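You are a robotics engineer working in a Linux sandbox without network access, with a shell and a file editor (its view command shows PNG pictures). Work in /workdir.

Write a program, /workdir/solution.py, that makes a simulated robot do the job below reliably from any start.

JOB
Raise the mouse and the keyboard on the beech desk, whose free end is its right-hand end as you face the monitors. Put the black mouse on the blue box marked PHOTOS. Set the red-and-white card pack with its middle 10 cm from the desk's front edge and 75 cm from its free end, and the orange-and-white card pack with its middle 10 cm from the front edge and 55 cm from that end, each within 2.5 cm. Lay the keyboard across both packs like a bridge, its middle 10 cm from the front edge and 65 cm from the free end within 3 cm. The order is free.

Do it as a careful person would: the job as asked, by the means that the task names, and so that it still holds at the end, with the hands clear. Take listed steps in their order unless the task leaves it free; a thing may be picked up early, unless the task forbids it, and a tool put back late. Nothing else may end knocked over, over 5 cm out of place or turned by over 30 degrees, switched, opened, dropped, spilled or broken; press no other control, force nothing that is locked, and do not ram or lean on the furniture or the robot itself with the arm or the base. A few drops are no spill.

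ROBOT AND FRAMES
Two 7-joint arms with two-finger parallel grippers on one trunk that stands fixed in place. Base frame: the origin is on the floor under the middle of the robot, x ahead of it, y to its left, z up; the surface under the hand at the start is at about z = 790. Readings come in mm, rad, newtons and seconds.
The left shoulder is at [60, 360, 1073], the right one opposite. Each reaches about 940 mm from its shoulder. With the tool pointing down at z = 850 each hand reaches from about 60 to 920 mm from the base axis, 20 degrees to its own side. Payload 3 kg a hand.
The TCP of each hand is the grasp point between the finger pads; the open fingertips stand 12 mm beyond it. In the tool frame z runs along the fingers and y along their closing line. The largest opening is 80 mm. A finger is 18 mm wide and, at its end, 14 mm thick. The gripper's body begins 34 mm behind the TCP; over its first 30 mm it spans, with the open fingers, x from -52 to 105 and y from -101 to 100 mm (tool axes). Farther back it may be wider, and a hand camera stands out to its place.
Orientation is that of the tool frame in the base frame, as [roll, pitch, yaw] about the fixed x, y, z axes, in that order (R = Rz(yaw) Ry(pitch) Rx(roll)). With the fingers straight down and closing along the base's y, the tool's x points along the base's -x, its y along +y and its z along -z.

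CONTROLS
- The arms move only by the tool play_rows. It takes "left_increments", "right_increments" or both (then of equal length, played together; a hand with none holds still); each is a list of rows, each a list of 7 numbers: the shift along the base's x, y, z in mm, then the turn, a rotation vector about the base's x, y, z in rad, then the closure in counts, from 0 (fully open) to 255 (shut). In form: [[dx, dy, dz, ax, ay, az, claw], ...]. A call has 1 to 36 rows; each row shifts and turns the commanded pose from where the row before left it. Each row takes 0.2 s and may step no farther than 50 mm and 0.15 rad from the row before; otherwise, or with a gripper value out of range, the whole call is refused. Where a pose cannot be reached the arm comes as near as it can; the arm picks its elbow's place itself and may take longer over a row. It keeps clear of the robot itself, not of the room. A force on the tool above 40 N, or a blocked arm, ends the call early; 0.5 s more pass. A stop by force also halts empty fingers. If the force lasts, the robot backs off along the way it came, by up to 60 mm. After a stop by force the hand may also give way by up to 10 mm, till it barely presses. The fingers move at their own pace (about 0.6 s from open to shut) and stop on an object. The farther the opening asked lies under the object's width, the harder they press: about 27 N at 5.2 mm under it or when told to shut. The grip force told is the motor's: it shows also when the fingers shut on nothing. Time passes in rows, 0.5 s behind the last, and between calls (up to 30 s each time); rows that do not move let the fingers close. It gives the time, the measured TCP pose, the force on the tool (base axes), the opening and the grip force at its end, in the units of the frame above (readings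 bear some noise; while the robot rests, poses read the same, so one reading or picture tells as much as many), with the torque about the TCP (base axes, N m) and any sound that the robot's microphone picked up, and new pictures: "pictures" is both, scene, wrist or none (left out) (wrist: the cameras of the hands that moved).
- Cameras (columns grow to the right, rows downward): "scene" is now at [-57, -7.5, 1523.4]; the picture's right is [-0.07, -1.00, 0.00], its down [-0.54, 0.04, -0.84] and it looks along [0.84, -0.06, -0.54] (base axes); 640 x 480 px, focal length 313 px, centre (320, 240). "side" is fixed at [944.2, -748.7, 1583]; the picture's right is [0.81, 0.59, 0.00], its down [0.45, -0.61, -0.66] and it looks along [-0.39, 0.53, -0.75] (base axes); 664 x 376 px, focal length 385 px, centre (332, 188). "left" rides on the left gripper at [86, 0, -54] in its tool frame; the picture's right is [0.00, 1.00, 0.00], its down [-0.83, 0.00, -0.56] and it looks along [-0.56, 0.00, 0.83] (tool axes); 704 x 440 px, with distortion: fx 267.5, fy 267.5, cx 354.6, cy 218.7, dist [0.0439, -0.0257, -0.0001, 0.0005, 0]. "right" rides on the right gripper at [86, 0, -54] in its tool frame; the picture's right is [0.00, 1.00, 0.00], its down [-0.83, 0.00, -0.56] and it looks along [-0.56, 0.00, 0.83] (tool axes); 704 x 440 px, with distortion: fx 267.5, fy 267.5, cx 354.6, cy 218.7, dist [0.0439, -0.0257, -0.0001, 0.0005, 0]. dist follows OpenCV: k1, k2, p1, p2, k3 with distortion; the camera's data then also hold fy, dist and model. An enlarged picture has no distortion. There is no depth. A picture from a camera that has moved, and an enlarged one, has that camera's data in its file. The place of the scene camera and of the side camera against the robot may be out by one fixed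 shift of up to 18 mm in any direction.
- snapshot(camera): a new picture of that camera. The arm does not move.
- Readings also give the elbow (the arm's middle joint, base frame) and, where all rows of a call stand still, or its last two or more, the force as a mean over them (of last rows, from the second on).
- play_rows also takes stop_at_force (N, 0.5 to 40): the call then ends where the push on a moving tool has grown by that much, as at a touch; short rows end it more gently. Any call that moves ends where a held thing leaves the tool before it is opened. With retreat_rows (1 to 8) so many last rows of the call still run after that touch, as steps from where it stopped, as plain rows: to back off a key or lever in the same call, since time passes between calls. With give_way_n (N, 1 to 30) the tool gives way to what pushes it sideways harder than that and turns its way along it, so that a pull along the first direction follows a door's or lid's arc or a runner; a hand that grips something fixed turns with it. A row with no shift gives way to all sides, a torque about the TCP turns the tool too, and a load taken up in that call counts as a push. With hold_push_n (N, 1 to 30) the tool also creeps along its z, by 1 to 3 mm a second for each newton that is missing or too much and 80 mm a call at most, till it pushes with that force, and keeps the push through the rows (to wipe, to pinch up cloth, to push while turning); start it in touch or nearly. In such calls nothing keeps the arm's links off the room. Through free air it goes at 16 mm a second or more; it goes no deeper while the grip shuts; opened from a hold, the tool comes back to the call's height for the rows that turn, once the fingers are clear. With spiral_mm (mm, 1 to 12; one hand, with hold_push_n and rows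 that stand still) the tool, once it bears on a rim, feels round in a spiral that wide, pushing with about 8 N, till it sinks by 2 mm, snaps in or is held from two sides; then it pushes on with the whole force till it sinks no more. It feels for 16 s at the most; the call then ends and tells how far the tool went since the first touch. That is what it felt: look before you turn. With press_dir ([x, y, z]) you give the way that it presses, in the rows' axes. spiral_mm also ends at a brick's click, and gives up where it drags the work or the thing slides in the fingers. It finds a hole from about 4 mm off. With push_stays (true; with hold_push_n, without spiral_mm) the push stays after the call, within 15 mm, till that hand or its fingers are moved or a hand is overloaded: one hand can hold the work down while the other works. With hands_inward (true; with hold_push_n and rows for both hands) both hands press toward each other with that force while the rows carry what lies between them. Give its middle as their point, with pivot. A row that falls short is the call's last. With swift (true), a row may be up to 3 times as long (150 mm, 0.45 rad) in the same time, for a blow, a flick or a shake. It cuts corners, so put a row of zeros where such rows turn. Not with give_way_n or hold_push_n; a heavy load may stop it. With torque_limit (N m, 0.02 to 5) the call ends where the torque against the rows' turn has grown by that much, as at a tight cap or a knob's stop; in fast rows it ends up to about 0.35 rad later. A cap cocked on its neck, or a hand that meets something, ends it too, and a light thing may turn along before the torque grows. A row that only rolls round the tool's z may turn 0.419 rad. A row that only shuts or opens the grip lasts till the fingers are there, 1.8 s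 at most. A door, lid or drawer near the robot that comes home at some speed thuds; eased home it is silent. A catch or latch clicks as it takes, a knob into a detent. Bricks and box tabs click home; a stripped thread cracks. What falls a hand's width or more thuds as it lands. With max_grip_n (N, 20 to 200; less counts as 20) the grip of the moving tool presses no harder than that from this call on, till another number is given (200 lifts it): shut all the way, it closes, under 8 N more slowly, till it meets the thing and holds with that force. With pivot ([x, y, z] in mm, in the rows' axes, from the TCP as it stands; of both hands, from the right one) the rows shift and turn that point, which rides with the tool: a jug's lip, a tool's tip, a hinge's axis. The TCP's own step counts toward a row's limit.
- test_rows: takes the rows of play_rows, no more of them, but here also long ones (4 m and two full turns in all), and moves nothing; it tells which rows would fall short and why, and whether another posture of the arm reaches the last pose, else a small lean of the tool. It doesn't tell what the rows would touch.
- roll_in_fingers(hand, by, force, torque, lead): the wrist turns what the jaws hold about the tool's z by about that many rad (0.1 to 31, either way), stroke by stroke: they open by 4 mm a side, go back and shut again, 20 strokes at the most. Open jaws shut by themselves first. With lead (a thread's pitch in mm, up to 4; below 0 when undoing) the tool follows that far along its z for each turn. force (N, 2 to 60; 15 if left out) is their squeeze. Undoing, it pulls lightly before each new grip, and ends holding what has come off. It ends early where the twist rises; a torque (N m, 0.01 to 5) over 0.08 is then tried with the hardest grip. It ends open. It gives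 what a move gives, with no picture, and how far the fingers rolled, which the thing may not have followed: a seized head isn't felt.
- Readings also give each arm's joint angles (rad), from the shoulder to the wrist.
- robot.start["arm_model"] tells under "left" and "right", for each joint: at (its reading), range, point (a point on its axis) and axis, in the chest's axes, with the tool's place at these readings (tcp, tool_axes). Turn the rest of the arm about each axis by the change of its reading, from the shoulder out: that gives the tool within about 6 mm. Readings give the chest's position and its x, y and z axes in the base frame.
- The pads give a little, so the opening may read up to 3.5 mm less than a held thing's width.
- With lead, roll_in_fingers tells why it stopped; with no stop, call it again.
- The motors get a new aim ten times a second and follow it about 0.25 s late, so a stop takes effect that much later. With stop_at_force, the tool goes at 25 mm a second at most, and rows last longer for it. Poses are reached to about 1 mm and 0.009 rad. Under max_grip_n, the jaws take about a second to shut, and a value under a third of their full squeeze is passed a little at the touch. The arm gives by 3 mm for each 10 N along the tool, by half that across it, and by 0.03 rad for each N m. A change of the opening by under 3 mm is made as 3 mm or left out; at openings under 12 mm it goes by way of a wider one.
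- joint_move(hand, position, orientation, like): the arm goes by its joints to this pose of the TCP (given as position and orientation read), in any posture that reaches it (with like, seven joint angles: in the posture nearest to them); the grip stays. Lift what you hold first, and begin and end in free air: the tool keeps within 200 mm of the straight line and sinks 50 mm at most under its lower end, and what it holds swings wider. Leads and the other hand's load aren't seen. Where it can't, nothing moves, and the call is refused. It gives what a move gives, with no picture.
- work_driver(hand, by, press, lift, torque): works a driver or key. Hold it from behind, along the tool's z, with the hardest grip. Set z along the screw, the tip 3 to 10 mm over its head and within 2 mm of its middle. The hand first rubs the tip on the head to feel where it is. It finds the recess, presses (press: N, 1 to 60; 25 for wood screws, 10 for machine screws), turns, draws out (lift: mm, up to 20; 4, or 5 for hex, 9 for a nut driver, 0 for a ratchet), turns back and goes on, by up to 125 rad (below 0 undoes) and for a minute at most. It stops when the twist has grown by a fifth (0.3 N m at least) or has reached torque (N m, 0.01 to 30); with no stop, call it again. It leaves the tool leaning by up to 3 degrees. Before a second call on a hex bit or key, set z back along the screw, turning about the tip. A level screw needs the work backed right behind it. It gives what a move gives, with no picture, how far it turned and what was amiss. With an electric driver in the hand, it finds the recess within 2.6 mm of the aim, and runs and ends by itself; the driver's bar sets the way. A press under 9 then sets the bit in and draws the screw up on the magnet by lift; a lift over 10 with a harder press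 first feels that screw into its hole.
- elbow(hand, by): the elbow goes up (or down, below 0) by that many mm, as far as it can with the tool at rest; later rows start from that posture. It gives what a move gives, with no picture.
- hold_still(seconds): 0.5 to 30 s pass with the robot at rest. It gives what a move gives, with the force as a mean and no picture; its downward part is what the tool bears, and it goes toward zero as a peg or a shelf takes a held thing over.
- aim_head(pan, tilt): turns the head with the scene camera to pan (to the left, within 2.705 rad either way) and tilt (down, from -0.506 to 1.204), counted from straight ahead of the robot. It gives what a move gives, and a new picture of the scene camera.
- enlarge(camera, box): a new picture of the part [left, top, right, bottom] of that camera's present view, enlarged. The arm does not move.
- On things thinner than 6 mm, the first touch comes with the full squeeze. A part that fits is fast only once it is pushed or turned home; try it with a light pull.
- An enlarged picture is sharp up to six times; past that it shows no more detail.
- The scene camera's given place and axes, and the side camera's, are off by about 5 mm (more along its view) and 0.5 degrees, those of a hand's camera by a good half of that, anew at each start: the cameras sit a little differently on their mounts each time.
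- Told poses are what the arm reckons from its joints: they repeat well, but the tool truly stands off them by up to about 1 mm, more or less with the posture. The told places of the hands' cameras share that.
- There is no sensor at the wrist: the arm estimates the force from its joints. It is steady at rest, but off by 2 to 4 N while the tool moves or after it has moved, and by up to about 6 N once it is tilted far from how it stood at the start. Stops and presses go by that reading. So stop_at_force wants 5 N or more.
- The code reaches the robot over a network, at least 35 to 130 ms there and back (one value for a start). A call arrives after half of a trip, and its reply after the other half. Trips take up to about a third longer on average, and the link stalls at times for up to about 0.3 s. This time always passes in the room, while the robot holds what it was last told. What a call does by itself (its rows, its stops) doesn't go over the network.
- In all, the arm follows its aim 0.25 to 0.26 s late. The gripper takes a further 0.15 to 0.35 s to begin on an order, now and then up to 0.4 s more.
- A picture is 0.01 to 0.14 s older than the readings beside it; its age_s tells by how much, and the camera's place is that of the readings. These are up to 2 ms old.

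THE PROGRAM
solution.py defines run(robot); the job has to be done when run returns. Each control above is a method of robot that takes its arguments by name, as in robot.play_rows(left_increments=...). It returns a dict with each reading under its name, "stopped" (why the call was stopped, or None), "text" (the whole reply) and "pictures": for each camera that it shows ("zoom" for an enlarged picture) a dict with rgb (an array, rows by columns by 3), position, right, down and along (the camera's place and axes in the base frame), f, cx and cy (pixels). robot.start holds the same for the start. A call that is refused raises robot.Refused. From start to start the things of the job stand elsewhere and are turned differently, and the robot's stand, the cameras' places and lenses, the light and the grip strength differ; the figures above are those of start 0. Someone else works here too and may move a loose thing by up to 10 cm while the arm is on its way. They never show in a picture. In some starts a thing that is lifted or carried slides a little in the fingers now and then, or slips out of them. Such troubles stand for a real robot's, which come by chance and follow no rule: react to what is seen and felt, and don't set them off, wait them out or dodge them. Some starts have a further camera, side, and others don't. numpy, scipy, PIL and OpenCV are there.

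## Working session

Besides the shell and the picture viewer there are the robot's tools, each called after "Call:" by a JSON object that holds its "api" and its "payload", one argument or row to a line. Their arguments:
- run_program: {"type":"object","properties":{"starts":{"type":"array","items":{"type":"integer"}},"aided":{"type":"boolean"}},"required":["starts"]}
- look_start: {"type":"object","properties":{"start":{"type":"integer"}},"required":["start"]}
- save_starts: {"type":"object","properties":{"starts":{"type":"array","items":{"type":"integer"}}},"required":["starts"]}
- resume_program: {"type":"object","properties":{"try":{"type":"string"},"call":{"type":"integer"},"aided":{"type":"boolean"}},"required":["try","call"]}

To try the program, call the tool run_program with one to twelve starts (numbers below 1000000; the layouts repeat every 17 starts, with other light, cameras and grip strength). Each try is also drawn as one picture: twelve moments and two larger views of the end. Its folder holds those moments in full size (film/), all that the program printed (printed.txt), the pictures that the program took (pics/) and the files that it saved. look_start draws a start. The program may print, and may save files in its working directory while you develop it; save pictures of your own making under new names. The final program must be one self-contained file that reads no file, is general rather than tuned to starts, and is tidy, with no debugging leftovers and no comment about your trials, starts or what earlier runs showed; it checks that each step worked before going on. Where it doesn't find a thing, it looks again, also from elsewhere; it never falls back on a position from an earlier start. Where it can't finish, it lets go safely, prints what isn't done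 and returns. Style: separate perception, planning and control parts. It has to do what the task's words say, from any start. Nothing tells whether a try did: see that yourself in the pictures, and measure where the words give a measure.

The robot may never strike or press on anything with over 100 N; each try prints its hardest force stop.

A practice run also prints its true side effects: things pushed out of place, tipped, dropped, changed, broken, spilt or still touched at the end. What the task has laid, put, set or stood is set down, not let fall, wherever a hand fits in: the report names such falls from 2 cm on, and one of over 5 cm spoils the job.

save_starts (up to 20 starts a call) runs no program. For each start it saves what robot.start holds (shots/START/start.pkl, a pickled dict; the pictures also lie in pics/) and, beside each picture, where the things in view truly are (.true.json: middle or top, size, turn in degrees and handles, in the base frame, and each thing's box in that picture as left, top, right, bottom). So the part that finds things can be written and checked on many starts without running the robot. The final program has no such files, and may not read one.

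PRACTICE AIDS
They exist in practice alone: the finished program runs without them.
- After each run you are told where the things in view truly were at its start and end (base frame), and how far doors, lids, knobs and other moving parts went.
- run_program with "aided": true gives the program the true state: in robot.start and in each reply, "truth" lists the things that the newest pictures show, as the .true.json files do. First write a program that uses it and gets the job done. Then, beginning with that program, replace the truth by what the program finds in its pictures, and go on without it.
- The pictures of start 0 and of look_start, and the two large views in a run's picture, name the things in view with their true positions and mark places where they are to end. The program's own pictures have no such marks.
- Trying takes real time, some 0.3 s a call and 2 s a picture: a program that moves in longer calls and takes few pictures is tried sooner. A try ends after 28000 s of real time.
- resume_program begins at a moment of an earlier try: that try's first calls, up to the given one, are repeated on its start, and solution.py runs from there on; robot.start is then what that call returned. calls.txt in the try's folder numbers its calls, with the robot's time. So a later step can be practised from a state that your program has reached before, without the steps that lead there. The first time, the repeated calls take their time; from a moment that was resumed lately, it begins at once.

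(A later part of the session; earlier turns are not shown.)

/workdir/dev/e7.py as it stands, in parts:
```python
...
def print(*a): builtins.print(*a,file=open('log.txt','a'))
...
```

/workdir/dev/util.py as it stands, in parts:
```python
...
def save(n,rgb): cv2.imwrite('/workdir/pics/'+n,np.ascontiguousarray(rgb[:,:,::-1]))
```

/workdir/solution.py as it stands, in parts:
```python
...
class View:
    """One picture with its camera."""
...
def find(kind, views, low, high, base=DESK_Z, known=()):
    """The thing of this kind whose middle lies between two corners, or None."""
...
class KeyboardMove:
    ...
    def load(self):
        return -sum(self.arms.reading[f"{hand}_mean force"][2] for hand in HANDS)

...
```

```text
truly, at the end (base frame, mm): computer mouse middle [634.0, -401.0, 850.0], turned -20.0 degrees; photo box middle [632.0, -397.0, 810.0], turned -111.0 degrees; flash card pack middle [610.0, 192.0, 801.0], turned 1.0 degrees; beech desk top [860.0, 270.0, 790.0], turned -90.0 degrees; flash card pack middle [611.0, -11.0, 801.0], turned 0.0 degrees; keyboard middle [610.0, 91.0, 823.0], turned -91.0 degrees; keyboard key y middle [595.0, 265.0, 839.0], slid to -0.0 (shut 0.0, open 2.0); keyboard key a middle [618.0, 272.0, 839.0], slid to -0.0 (shut 0.0, open 2.0); keyboard key q middle [640.0, 278.0, 839.0], slid to -0.0 (shut 0.0, open 2.0); keyboard key x middle [595.0, 245.0, 839.0], slid to -0.0 (shut 0.0, open 2.0); keyboard key s middle [617.0, 252.0, 839.0], slid to -0.0 (shut 0.0, open 2.0); keyboard key w middle [640.0, 259.0, 839.0], slid to -0.0 (shut 0.0, open 2.0); keyboard key one middle [663.0, 285.0, 839.0], slid to -0.0 (shut 0.0, open 2.0); keyboard key d middle [617.0, 233.0, 839.0], slid to -0.0 (shut 0.0, open 2.0);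 keyboard key c middle [595.0, 226.0, 839.0], slid to -0.0 (shut 0.0, open 2.0); keyboard key two middle [663.0, 265.0, 839.0], slid to -0.0 (shut 0.0, open 2.0)
truly, parts that move: keyboard minus key slides from 0 (shut) to 2 (open) mm: -0 at the start, -0 to -0 on the way, -0 at the end; keyboard right key slides from 0 (shut) to 2 (open) mm: -0 at the start, -0 to -0 on the way, -0 at the end; keyboard plus key slides from 0 (shut) to 2 (open) mm: -0 at the start, -0 to -0 on the way, -0 at the end; keyboard space key slides from 0 (shut) to 2 (open) mm: -0 at the start, -0 to -0 on the way, -0 at the end; keyboard down key slides from 0 (shut) to 2 (open) mm: -0 at the start, -0 to -0 on the way, -0 at the end; keyboard left key slides from 0 (shut) to 2 (open) mm: -0 at the start, -0 to -0 on the way, -0 at the end; keyboard key n slides from 0 (shut) to 2 (open) mm: -0 at the start, -0 to -0 on the way, -0 at the end; keyboard key b slides from 0 (shut) to 2 (open) mm: -0 at the start, -0 to -0 on the way, -0 at the end
Done: the mouse and the keyboard are raised.

start 211: the program ran to its end; ended at 118 s after 47 calls; force stops 0; side effects: none; picture: runs/020_start211/film.png
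truly, at the start (base frame, mm): computer mouse middle [880.0, -285.0, 810.0], turned -100.0 degrees; photo box middle [612.0, -432.0, 810.0], turned 90.0 degrees; flash card pack middle [656.0, 292.0, 801.0], turned 0.0 degrees; beech desk top [910.0, 170.0, 790.0], turned -90.0 degrees; flash card pack middle [634.0, -256.0, 801.0], turned 0.0 degrees; keyboard middle [820.0, -10.0, 803.0], turned -90.0 degrees; keyboard key y middle [803.0, 164.0, 817.0], slid to -0.0 (shut 0.0, open 2.0); keyboard key x middle [803.0, 145.0, 818.0], slid to -0.0 (shut 0.0, open 2.0); keyboard key c middle [803.0, 125.0, 818.0], slid to -0.0 (shut 0.0, open 2.0); keyboard key a middle [825.0, 171.0, 817.0], slid to -0.0 (shut 0.0, open 2.0); keyboard key s middle [825.0, 152.0, 817.0], slid to -0.0 (shut 0.0, open 2.0); keyboard space key middle [777.0, 80.0, 818.0], slid to -0.0 (shut 0.0, open 2.0); keyboard key v middle [803.0, 106.0, 818.0], slid to -0.0 (shut 0.0, open 2.0); keyboard key d middle [825.0, 132.0, 818.0], slid to -0.0 (shut 0.0, open 2.0); keyboard key q middle [848.0, 178.0, 817.0], slid to -0.0 (shut 0.0, open 2.0); keyboard key b middle [803.0, 86.0, 818.0], slid to -0.0 (shut 0.0, open 2.0)
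truly, at the end (base frame, mm): computer mouse middle [610.0, -435.0, 850.0], turned 0.0 degrees; photo box middle [612.0, -432.0, 810.0], turned 90.0 degrees; flash card pack middle [657.0, 86.0, 801.0], turned -1.0 degrees; beech desk top [910.0, 170.0, 790.0], turned -90.0 degrees; flash card pack middle [656.0, -112.0, 801.0], turned 0.0 degrees; keyboard middle [656.0, -11.0, 823.0], turned -90.0 degrees; keyboard key y middle [640.0, 163.0, 839.0], slid to -0.0 (shut 0.0, open 2.0); keyboard key a middle [662.0, 170.0, 839.0], slid to -0.0 (shut 0.0, open 2.0); keyboard key q middle [685.0, 177.0, 839.0], slid to -0.0 (shut 0.0, open 2.0); keyboard key x middle [639.0, 144.0, 839.0], slid to -0.0 (shut 0.0, open 2.0); keyboard key s middle [662.0, 151.0, 839.0], slid to -0.0 (shut 0.0, open 2.0); keyboard key w middle [684.0, 158.0, 839.0], slid to -0.0 (shut 0.0, open 2.0); keyboard key one middle [707.0, 184.0, 839.0], slid to -0.0 (shut 0.0, open 2.0); keyboard key d middle [662.0, 131.0, 839.0], slid to -0.0 (shut 0.0, open 2.0); keyboard key c middle [639.0, 124.0, 839.0], slid to -0.0 (shut 0.0, open 2.0); keyboard key two middle [707.0, 165.0, 839.0], slid to -0.0 (shut 0.0, open 2.0)
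truly, parts that move: keyboard key y slides from 0 (shut) to 2 (open) mm: -0 at the start, -0 to -0 on the way, -0 at the end; keyboard key x slides from 0 (shut) to 2 (open) mm: -0 at the start, -0 to -0 on the way, -0 at the end; keyboard key c slides from 0 (shut) to 2 (open) mm: -0 at the start, -0 to -0 on the way, -0 at the end; keyboard key a slides from 0 (shut) to 2 (open) mm: -0 at the start, -0 to -0 on the way, -0 at the end; keyboard key s slides from 0 (shut) to 2 (open) mm: -0 at the start, -0 to -0 on the way, -0 at the end; keyboard space key slides from 0 (shut) to 2 (open) mm: -0 at the start, -0 to -0 on the way, -0 at the end; keyboard key v slides from 0 (shut) to 2 (open) mm: -0 at the start, -0 to -0 on the way, -0 at the end; keyboard key d slides from 0 (shut) to 2 (open) mm: -0 at the start, -0 to -0 on the way, -0 at the end
Done: the mouse and the keyboard are raised.

start 212: the program ran to its end; ended at 136 s after 56 calls; force stops 0; side effects: none; picture: runs/020_start212/film.png
truly, at the start (base frame, mm): computer mouse middle [830.0, -285.0, 810.0], turned -100.0 degrees; photo box middle [652.0, -428.0, 810.0], turned -104.0 degrees; flash card pack middle [610.0, 309.0, 801.0], turned 0.0 degrees; beech desk top [860.0, 170.0, 790.0], turned -90.0 degrees; flash card pack middle [639.0, -247.0, 801.0], turned 0.0 degrees; keyboard middle [770.0, -10.0, 803.0], turned -90.0 degrees; keyboard key y middle [753.0, 164.0, 817.0], slid to -0.0 (shut 0.0, open 2.0); keyboard key x middle [753.0, 145.0, 818.0], slid to -0.0 (shut 0.0, open 2.0); keyboard space key middle [727.0, 80.0, 818.0], slid to -0.0 (shut 0.0, open 2.0); keyboard key c middle [753.0, 125.0, 818.0], slid to -0.0 (shut 0.0, open 2.0);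 keyboard key v middle [753.0, 106.0, 818.0], slid to -0.0 (shut 0.0, open 2.0); keyboard key a middle [775.0, 171.0, 817.0], slid to -0.0 (shut 0.0, open 2.0); keyboard key b middle [753.0, 86.0, 818.0], slid to -0.0 (shut 0.0, open 2.0); keyboard key s middle [775.0, 152.0, 817.0], slid to -0.0 (shut 0.0, open 2.0); keyboard key d middle [775.0, 132.0, 818.0], slid to -0.0 (shut 0.0, open 2.0); keyboard key f middle [775.0, 113.0, 818.0], slid to -0.0 (shut 0.0, open 2.0)
truly, at the end (base frame, mm): computer mouse middle [650.0, -431.0, 850.0], turned -16.0 degrees; photo box middle [652.0, -428.0, 810.0], turned -104.0 degrees; flash card pack middle [608.0, 90.0, 801.0], turned 1.0 degrees; beech desk top [860.0, 170.0, 790.0], turned -90.0 degrees; flash card pack middle [609.0, -106.0, 801.0], turned 0.0 degrees; keyboard middle [610.0, -9.0, 823.0], turned -90.0 degrees; keyboard key y middle [593.0, 165.0, 839.0], slid to -0.0 (shut 0.0, open 2.0); keyboard key a middle [616.0, 172.0, 839.0], slid to -0.0 (shut 0.0, open 2.0); keyboard key q middle [638.0, 178.0, 839.0], slid to -0.0 (shut 0.0, open 2.0); keyboard key x middle [593.0, 145.0, 839.0], slid to -0.0 (shut 0.0, open 2.0); keyboard key s middle [616.0, 152.0, 839.0], slid to -0.0 (shut 0.0, open 2.0); keyboard key w middle [638.0, 159.0, 839.0], slid to -0.0 (shut 0.0, open 2.0); keyboard key one middle [661.0, 185.0, 839.0], slid to -0.0 (shut 0.0, open 2.0); keyboard key d middle [616.0, 133.0, 839.0], slid to -0.0 (shut 0.0, open 2.0); keyboard key c middle [593.0, 126.0, 839.0], slid to -0.0 (shut 0.0, open 2.0); keyboard key two middle [661.0, 166.0, 839.0], slid to -0.0 (shut 0.0, open 2.0)
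truly, parts that move: keyboard key y slides from 0 (shut) to 2 (open) mm: -0 at the start, -0 to -0 on the way, -0 at the end; keyboard key x slides from 0 (shut) to 2 (open) mm: -0 at the start, -0 to -0 on the way, -0 at the end; keyboard space key slides from 0 (shut) to 2 (open) mm: -0 at the start, -0 to -0 on the way, -0 at the end; keyboard key c slides from 0 (shut) to 2 (open) mm: -0 at the start, -0 to -0 on the way, -0 at the end; keyboard key v slides from 0 (shut) to 2 (open) mm: -0 at the start, -0 to -0 on the way, -0 at the end; keyboard key a slides from 0 (shut) to 2 (open) mm: -0 at the start, -0 to -0 on the way, -0 at the end; keyboard key b slides from 0 (shut) to 2 (open) mm: -0 at the start, -0 to -0 on the way, -0 at the end; keyboard key s slides from 0 (shut) to 2 (open) mm: -0 at the start, -0 to -0 on the way, -0 at the end
Done: the mouse and the keyboard are raised.

start 213: the program ran to its end; ended at 124 s after 47 calls; force stops 0; side effects: none; picture: runs/020_start213/film.png
truly, at the start (base frame, mm): computer mouse middle [830.0, -285.0, 810.0], turned -100.0 degrees; photo box middle [683.0, -592.0, 810.0], turned -81.0 degrees; flash card pack middle [621.0, 273.0, 801.0], turned 0.0 degrees; beech desk top [860.0, 170.0, 790.0], turned -90.0 degrees; flash card pack middle [608.0, -243.0, 801.0], turned 0.0 degrees; keyboard middle [785.0, -9.0, 803.0], turned -90.0 degrees; keyboard key y middle [767.0, 165.0, 817.0], slid to -0.0 (shut 0.0, open 2.0); keyboard key x middle [767.0, 146.0, 817.0], slid to -0.0 (shut 0.0, open 2.0); keyboard key c middle [767.0, 126.0, 818.0], slid to -0.0 (shut 0.0, open 2.0); keyboard space key middle [742.0, 81.0, 818.0], slid to -0.0 (shut 0.0, open 2.0); keyboard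 key v middle [767.0, 107.0, 818.0], slid to -0.0 (shut 0.0, open 2.0); keyboard key s middle [790.0, 153.0, 817.0], slid to -0.0 (shut 0.0, open 2.0); keyboard key b middle [767.0, 87.0, 818.0], slid to -0.0 (shut 0.0, open 2.0); keyboard key a middle [790.0, 172.0, 817.0], slid to -0.0 (shut 0.0, open 2.0); keyboard key d middle [790.0, 133.0, 818.0], slid to -0.0 (shut 0.0, open 2.0); keyboard key f middle [790.0, 114.0, 818.0], slid to -0.0 (shut 0.0, open 2.0)
truly, at the end (base frame, mm): computer mouse middle [684.0, -598.0, 850.0], turned 9.0 degrees; photo box middle [683.0, -592.0, 810.0], turned -81.0 degrees; flash card pack middle [611.0, 89.0, 801.0], turned 0.0 degrees; beech desk top [860.0, 170.0, 790.0], turned -90.0 degrees; flash card pack middle [612.0, -116.0, 801.0], turned 0.0 degrees; keyboard middle [608.0, -16.0, 823.0], turned -90.0 degrees; keyboard key y middle [591.0, 159.0, 839.0], slid to -0.0 (shut 0.0, open 2.0); keyboard key a middle [614.0, 165.0, 839.0], slid to -0.0 (shut 0.0, open 2.0); keyboard key q middle [636.0, 172.0, 839.0], slid to -0.0 (shut 0.0, open 2.0); keyboard key s middle [613.0, 146.0, 839.0], slid to -0.0 (shut 0.0, open 2.0); keyboard key x middle [591.0, 139.0, 839.0], slid to -0.0 (shut 0.0, open 2.0); keyboard key w middle [636.0, 153.0, 839.0], slid to -0.0 (shut 0.0, open 2.0); keyboard key one middle [659.0, 179.0, 839.0], slid to -0.0 (shut 0.0, open 2.0); keyboard key d middle [613.0, 126.0, 839.0], slid to -0.0 (shut 0.0, open 2.0); keyboard key two middle [658.0, 160.0, 839.0], slid to -0.0 (shut 0.0, open 2.0); keyboard key c middle [591.0, 120.0, 839.0], slid to -0.0 (shut 0.0, open 2.0)
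truly, parts that move: keyboard key y slides from 0 (shut) to 2 (open) mm: -0 at the start, -0 to -0 on the way, -0 at the end; keyboard key x slides from 0 (shut) to 2 (open) mm: -0 at the start, -0 to -0 on the way, -0 at the end; keyboard key c slides from 0 (shut) to 2 (open) mm: -0 at the start, -0 to -0 on the way, -0 at the end; keyboard space key slides from 0 (shut) to 2 (open) mm: -0 at the start, -0 to -0 on the way, -0 at the end; keyboard key v slides from 0 (shut) to 2 (open) mm: -0 at the start, -0 to -0 on the way, -0 at the end; keyboard key s slides from 0 (shut) to 2 (open) mm: -0 at the start, -0 to -0 on the way, -0 at the end; keyboard key b slides from 0 (shut) to 2 (open) mm: -0 at the start, -0 to -0 on the way, -0 at the end; keyboard key a slides from 0 (shut) to 2 (open) mm: -0 at the start, -0 to -0 on the way, -0 at the end
Done: the mouse and the keyboard are raised.

start 214: the program ran to its end; ended at 115 s after 47 calls; force stops 0; side effects: none; picture: runs/020_start214/film.png
truly, at the start (base frame, mm): computer mouse middle [830.0, -185.0, 810.0], turned -100.0 degrees; photo box middle [684.0, -451.0, 810.0], turned 73.0 degrees; flash card pack middle [620.0, 390.0, 801.0], turned 0.0 degrees; beech desk top [860.0, 270.0, 790.0], turned -90.0 degrees; flash card pack middle [605.0, -175.0, 801.0], turned 0.0 degrees; keyboard middle [770.0, 90.0, 803.0], turned -90.0 degrees; keyboard space key middle [727.0, 180.0, 818.0], slid to -0.0 (shut 0.0, open 2.0); keyboard key x middle [753.0, 245.0, 818.0], slid to -0.0 (shut 0.0, open 2.0); keyboard key c middle [753.0, 225.0, 818.0], slid to -0.0 (shut 0.0, open 2.0); keyboard key y middle [753.0, 264.0, 817.0], slid to -0.0 (shut 0.0, open 2.0); keyboard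 key v middle [753.0, 206.0, 818.0], slid to -0.0 (shut 0.0, open 2.0); keyboard key b middle [753.0, 186.0, 818.0], slid to -0.0 (shut 0.0, open 2.0); keyboard key n middle [753.0, 167.0, 818.0], slid to -0.0 (shut 0.0, open 2.0); keyboard key m middle [753.0, 147.0, 818.0], slid to -0.0 (shut 0.0, open 2.0); keyboard key s middle [775.0, 252.0, 817.0], slid to -0.0 (shut 0.0, open 2.0); keyboard key d middle [775.0, 232.0, 818.0], slid to -0.0 (shut 0.0, open 2.0)
truly, at the end (base frame, mm): computer mouse middle [684.0, -455.0, 850.0], turned -17.0 degrees; photo box middle [684.0, -451.0, 810.0], turned 73.0 degrees; flash card pack middle [606.0, 185.0, 801.0], turned 1.0 degrees; beech desk top [860.0, 270.0, 790.0], turned -90.0 degrees; flash card pack middle [607.0, -14.0, 801.0], turned 0.0 degrees; keyboard middle [606.0, 89.0, 823.0], turned -91.0 degrees; keyboard key y middle [591.0, 263.0, 839.0], slid to -0.0 (shut 0.0, open 2.0); keyboard key a middle [614.0, 270.0, 839.0], slid to -0.0 (shut 0.0, open 2.0); keyboard key q middle [637.0, 276.0, 839.0], slid to -0.0 (shut 0.0, open 2.0); keyboard key x middle [591.0, 244.0, 839.0], slid to -0.0 (shut 0.0, open 2.0); keyboard key s middle [614.0, 250.0, 839.0], slid to -0.0 (shut 0.0, open 2.0); keyboard key w middle [636.0, 257.0, 839.0], slid to -0.0 (shut 0.0, open 2.0); keyboard key one middle [659.0, 283.0, 839.0], slid to -0.0 (shut 0.0, open 2.0); keyboard key c middle [591.0, 224.0, 839.0], slid to -0.0 (shut 0.0, open 2.0); keyboard key d middle [613.0, 231.0, 839.0], slid to -0.0 (shut 0.0, open 2.0); keyboard key two middle [659.0, 264.0, 839.0], slid to -0.0 (shut 0.0, open 2.0)
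truly, parts that move: keyboard space key slides from 0 (shut) to 2 (open) mm: -0 at the start, -0 to -0 on the way, -0 at the end; keyboard key x slides from 0 (shut) to 2 (open) mm: -0 at the start, -0 to -0 on the way, -0 at the end; keyboard key c slides from 0 (shut) to 2 (open) mm: -0 at the start, -0 to -0 on the way, -0 at the end; keyboard key y slides from 0 (shut) to 2 (open) mm: -0 at the start, -0 to -0 on the way, -0 at the end; keyboard key v slides from 0 (shut) to 2 (open) mm: -0 at the start, -0 to -0 on the way, -0 at the end; keyboard key b slides from 0 (shut) to 2 (open) mm: -0 at the start, -0 to -0 on the way, -0 at the end; keyboard key n slides from 0 (shut) to 2 (open) mm: -0 at the start, -0 to -0 on the way, -0 at the end; keyboard key m slides from 0 (shut) to 2 (open) mm: -0 at the start, -0 to -0 on the way, -0 at the end
Done: the mouse and the keyboard are raised.

start 215: the program ran to its end; ended at 113 s after 51 calls; force stops 0; side effects: none; picture: runs/020_start215/film.png
truly, at the start (base frame, mm): computer mouse middle [830.0, -185.0, 810.0], turned -100.0 degrees; photo box middle [598.0, -337.0, 810.0], turned -56.0 degrees; flash card pack middle [608.0, 381.0, 801.0], turned 0.0 degrees; beech desk top [860.0, 270.0, 790.0], turned -90.0 degrees; flash card pack middle [629.0, -174.0, 801.0], turned 0.0 degrees; keyboard middle [770.0, 90.0, 803.0], turned -90.0 degrees; keyboard space key middle [727.0, 180.0, 818.0], slid to -0.0 (shut 0.0, open 2.0); keyboard key c middle [753.0, 225.0, 818.0], slid to -0.0 (shut 0.0, open 2.0); keyboard key x middle [753.0, 245.0, 818.0], slid to -0.0 (shut 0.0, open 2.0); keyboard key v middle [753.0, 206.0, 818.0], slid to -0.0 (shut 0.0, open 2.0);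 keyboard key y middle [753.0, 264.0, 817.0], slid to -0.0 (shut 0.0, open 2.0); keyboard key b middle [753.0, 186.0, 818.0], slid to -0.0 (shut 0.0, open 2.0); keyboard key n middle [753.0, 167.0, 818.0], slid to -0.0 (shut 0.0, open 2.0); keyboard key d middle [775.0, 232.0, 818.0], slid to -0.0 (shut 0.0, open 2.0); keyboard key s middle [775.0, 252.0, 817.0], slid to -0.0 (shut 0.0, open 2.0); keyboard key f middle [775.0, 213.0, 818.0], slid to -0.0 (shut 0.0, open 2.0)
truly, at the end (base frame, mm): computer mouse middle [597.0, -336.0, 850.0], turned -147.0 degrees; photo box middle [598.0, -337.0, 810.0], turned -56.0 degrees; flash card pack middle [611.0, 190.0, 801.0], turned 0.0 degrees; beech desk top [860.0, 270.0, 790.0], turned -90.0 degrees; flash card pack middle [612.0, -11.0, 801.0], turned 0.0 degrees; keyboard middle [610.0, 90.0, 823.0], turned -90.0 degrees; keyboard key y middle [594.0, 264.0, 839.0], slid to -0.0 (shut 0.0, open 2.0); keyboard key a middle [617.0, 271.0, 839.0], slid to -0.0 (shut 0.0, open 2.0); keyboard key q middle [639.0, 278.0, 839.0], slid to -0.0 (shut 0.0, open 2.0); keyboard key x middle [594.0, 245.0, 839.0], slid to -0.0 (shut 0.0, open 2.0); keyboard key s middle [616.0, 252.0, 839.0], slid to -0.0 (shut 0.0, open 2.0); keyboard key w middle [639.0, 258.0, 839.0], slid to -0.0 (shut 0.0, open 2.0); keyboard key one middle [662.0, 285.0, 839.0], slid to -0.0 (shut 0.0, open 2.0); keyboard key d middle [616.0, 232.0, 839.0], slid to -0.0 (shut 0.0, open 2.0); keyboard key c middle [594.0, 225.0, 839.0], slid to -0.0 (shut 0.0, open 2.0); keyboard key two middle [661.0, 265.0, 839.0], slid to -0.0 (shut 0.0, open 2.0)
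truly, parts that move: keyboard space key slides from 0 (shut) to 2 (open) mm: -0 at the start, -0 to -0 on the way, -0 at the end; keyboard key c slides from 0 (shut) to 2 (open) mm: -0 at the start, -0 to -0 on the way, -0 at the end; keyboard key x slides from 0 (shut) to 2 (open) mm: -0 at the start, -0 to -0 on the way, -0 at the end; keyboard key v slides from 0 (shut) to 2 (open) mm: -0 at the start, -0 to -0 on the way, -0 at the end; keyboard key y slides from 0 (shut) to 2 (open) mm: -0 at the start, -0 to -0 on the way, -0 at the end; keyboard key b slides from 0 (shut) to 2 (open) mm: -0 at the start, -0 to -0 on the way, -0 at the end; keyboard key n slides from 0 (shut) to 2 (open) mm: -0 at the start, -0 to -0 on the way, -0 at the end; keyboard key d slides from 0 (shut) to 2 (open) mm: -0 at the start, -0 to -0 on the way, -0 at the end
Done: the mouse and the keyboard are raised.
```

View /workdir/runs/020_start204/film.png

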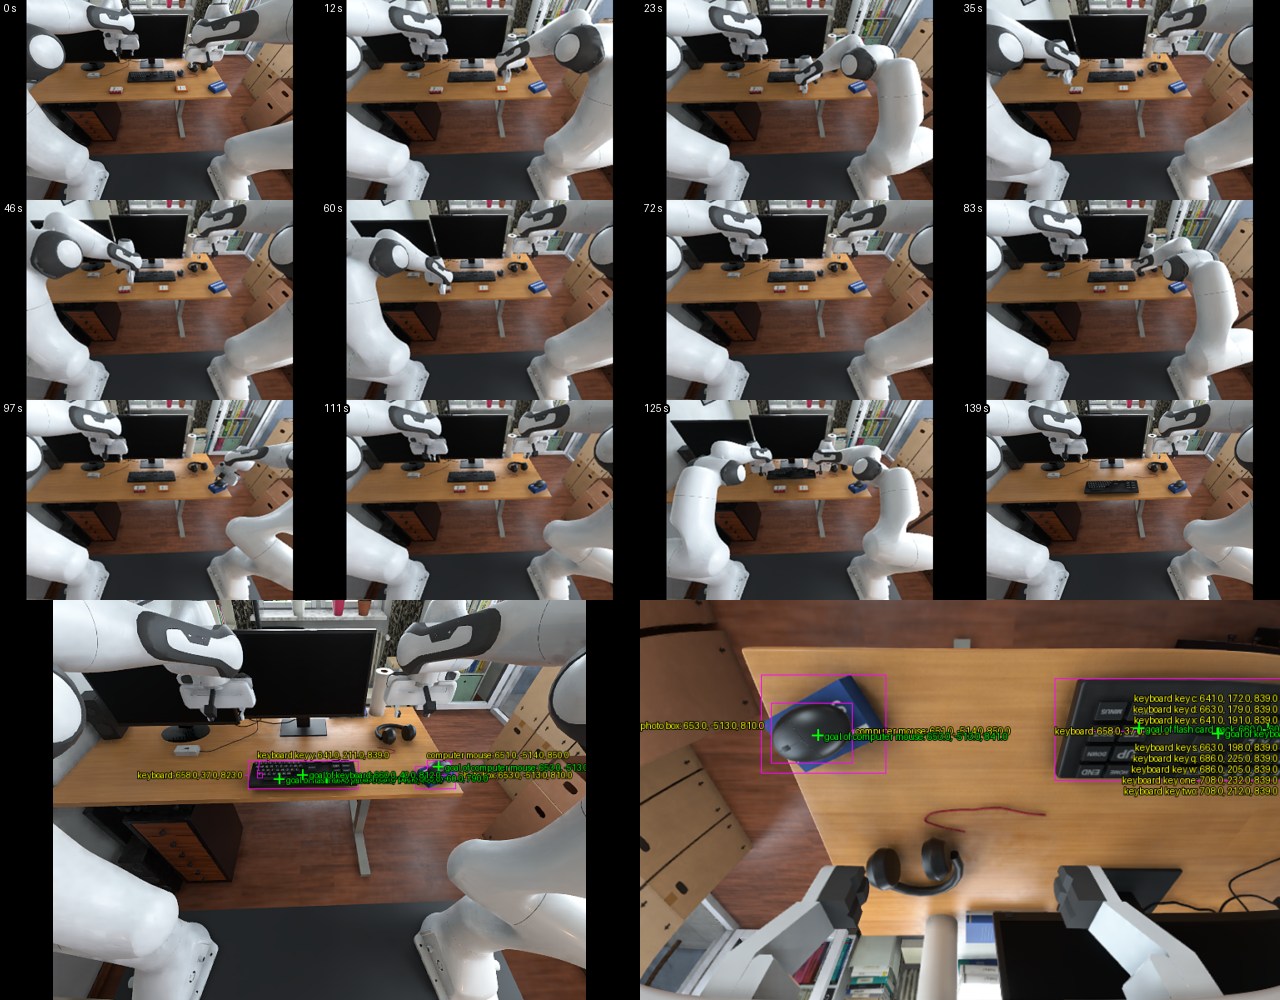

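```bash
cd /workdir; sed -n 14,26p runs/020_start204/calls.txt | cut -c1-160; for s in 210 212 215; do echo $s; ls runs/020_start$s/pics | grep png | tr '\n' ' ' | sed 's/.png//g'; echo; done
```

```text
14 31.8 s test_rows
15 35.3 s play_rows
16 36.9 s play_rows
17 39.5 s play_rows
18 40.9 s play_rows
19 43.3 s play_rows
20 44.5 s play_rows
21 46.1 s play_rows
22 49.6 s play_rows
23 52.9 s test_rows
24 56.0 s play_rows
25 57.5 s play_rows
26 59.9 s play_rows
210
000_left 000_right 000_scene 000_side 001_left 001_right 002_left 002_right 003_left 003_right 006_right 007_right 016_left 016_right 019_left 021_left 024_left 026_left 028_left 037_left 037_right 040_right 042_right 048_right 053_left 053_right 057_left 057_right 058_left 058_right 070_left 070_right 
212
000_left 000_right 000_scene 000_side 001_left 001_right 002_left 002_right 004_left 004_right 007_right 008_right 018_left 018_right 021_right 023_right 032_left 032_right 035_left 036_left 045_left 045_right 048_right 050_right 054_right 059_left 059_right 063_left 063_right 064_left 064_right 076_left 076_right 
215
000_left 000_right 000_scene 000_side 001_left 001_right 002_left 002_right 003_left 003_right 006_right 007_right 011_right 013_right 014_right 023_left 023_right 026_left 028_left 037_left 037_right 040_right 042_right 046_right 051_left 051_right 054_left 054_right 055_left 055_right 067_left 067_right 
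```

```bash
cd /workdir; python - <<'E'
from PIL import Image, ImageDraw
rows=[('210',['019_left','021_left','024_left']),('215',['006_right','007_right','011_right']),('212',['008_right','018_right','032_right'])]
o=Image.new('RGB',(3*440,3*275))
for r,(s,ns) in enumerate(rows):
    for c,n in enumerate(ns):
        m=Image.open(f'runs/020_start{s}/pics/{n}.png').resize((440,275)); ImageDraw.Draw(m).text((5,5),s+' '+n,fill='yellow'); o.paste(m,(c*440,r*275))
o.save('dev/cmp_extra.png')
import pickle,json,numpy as np,importlib.util
sp=importlib.util.spec_from_file_location('s','solution.py'); S=importlib.util.module_from_spec(sp); import sys; sys.modules['s']=S; sp.loader.exec_module(S)
def view(s,n):
    p=json.load(open(f'runs/020_start{s}/pics/{n}.json')); p['rgb']=np.array(Image.open(f'runs/020_start{s}/pics/{n}.png').convert('RGB')); return S.View(p)
for s,k,ns in (('210',S.RED,['016_left','019_left','021_left','024_left']),('215',S.ORANGE,['003_right','006_right','007_right','011_right']),('212',S.ORANGE,['004_right','008_right','018_right','032_right'])):
    for n in ns:
        t=S.find(k,[view(s,n)],np.array([500,-400]),np.array([800,500])); print(s,n,t and (round(t.x),round(t.y)))
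E
```

```text
210 016_left (621, 387)
210 019_left (620, 389)
210 021_left None
210 024_left (557, 344)
215 003_right (630, -178)
215 006_right (630, -173)
215 007_right (616, -142)
215 011_right (609, -126)
212 004_right (638, -252)
212 008_right (641, -249)
212 018_right (609, -133)
212 032_right (609, -113)
```

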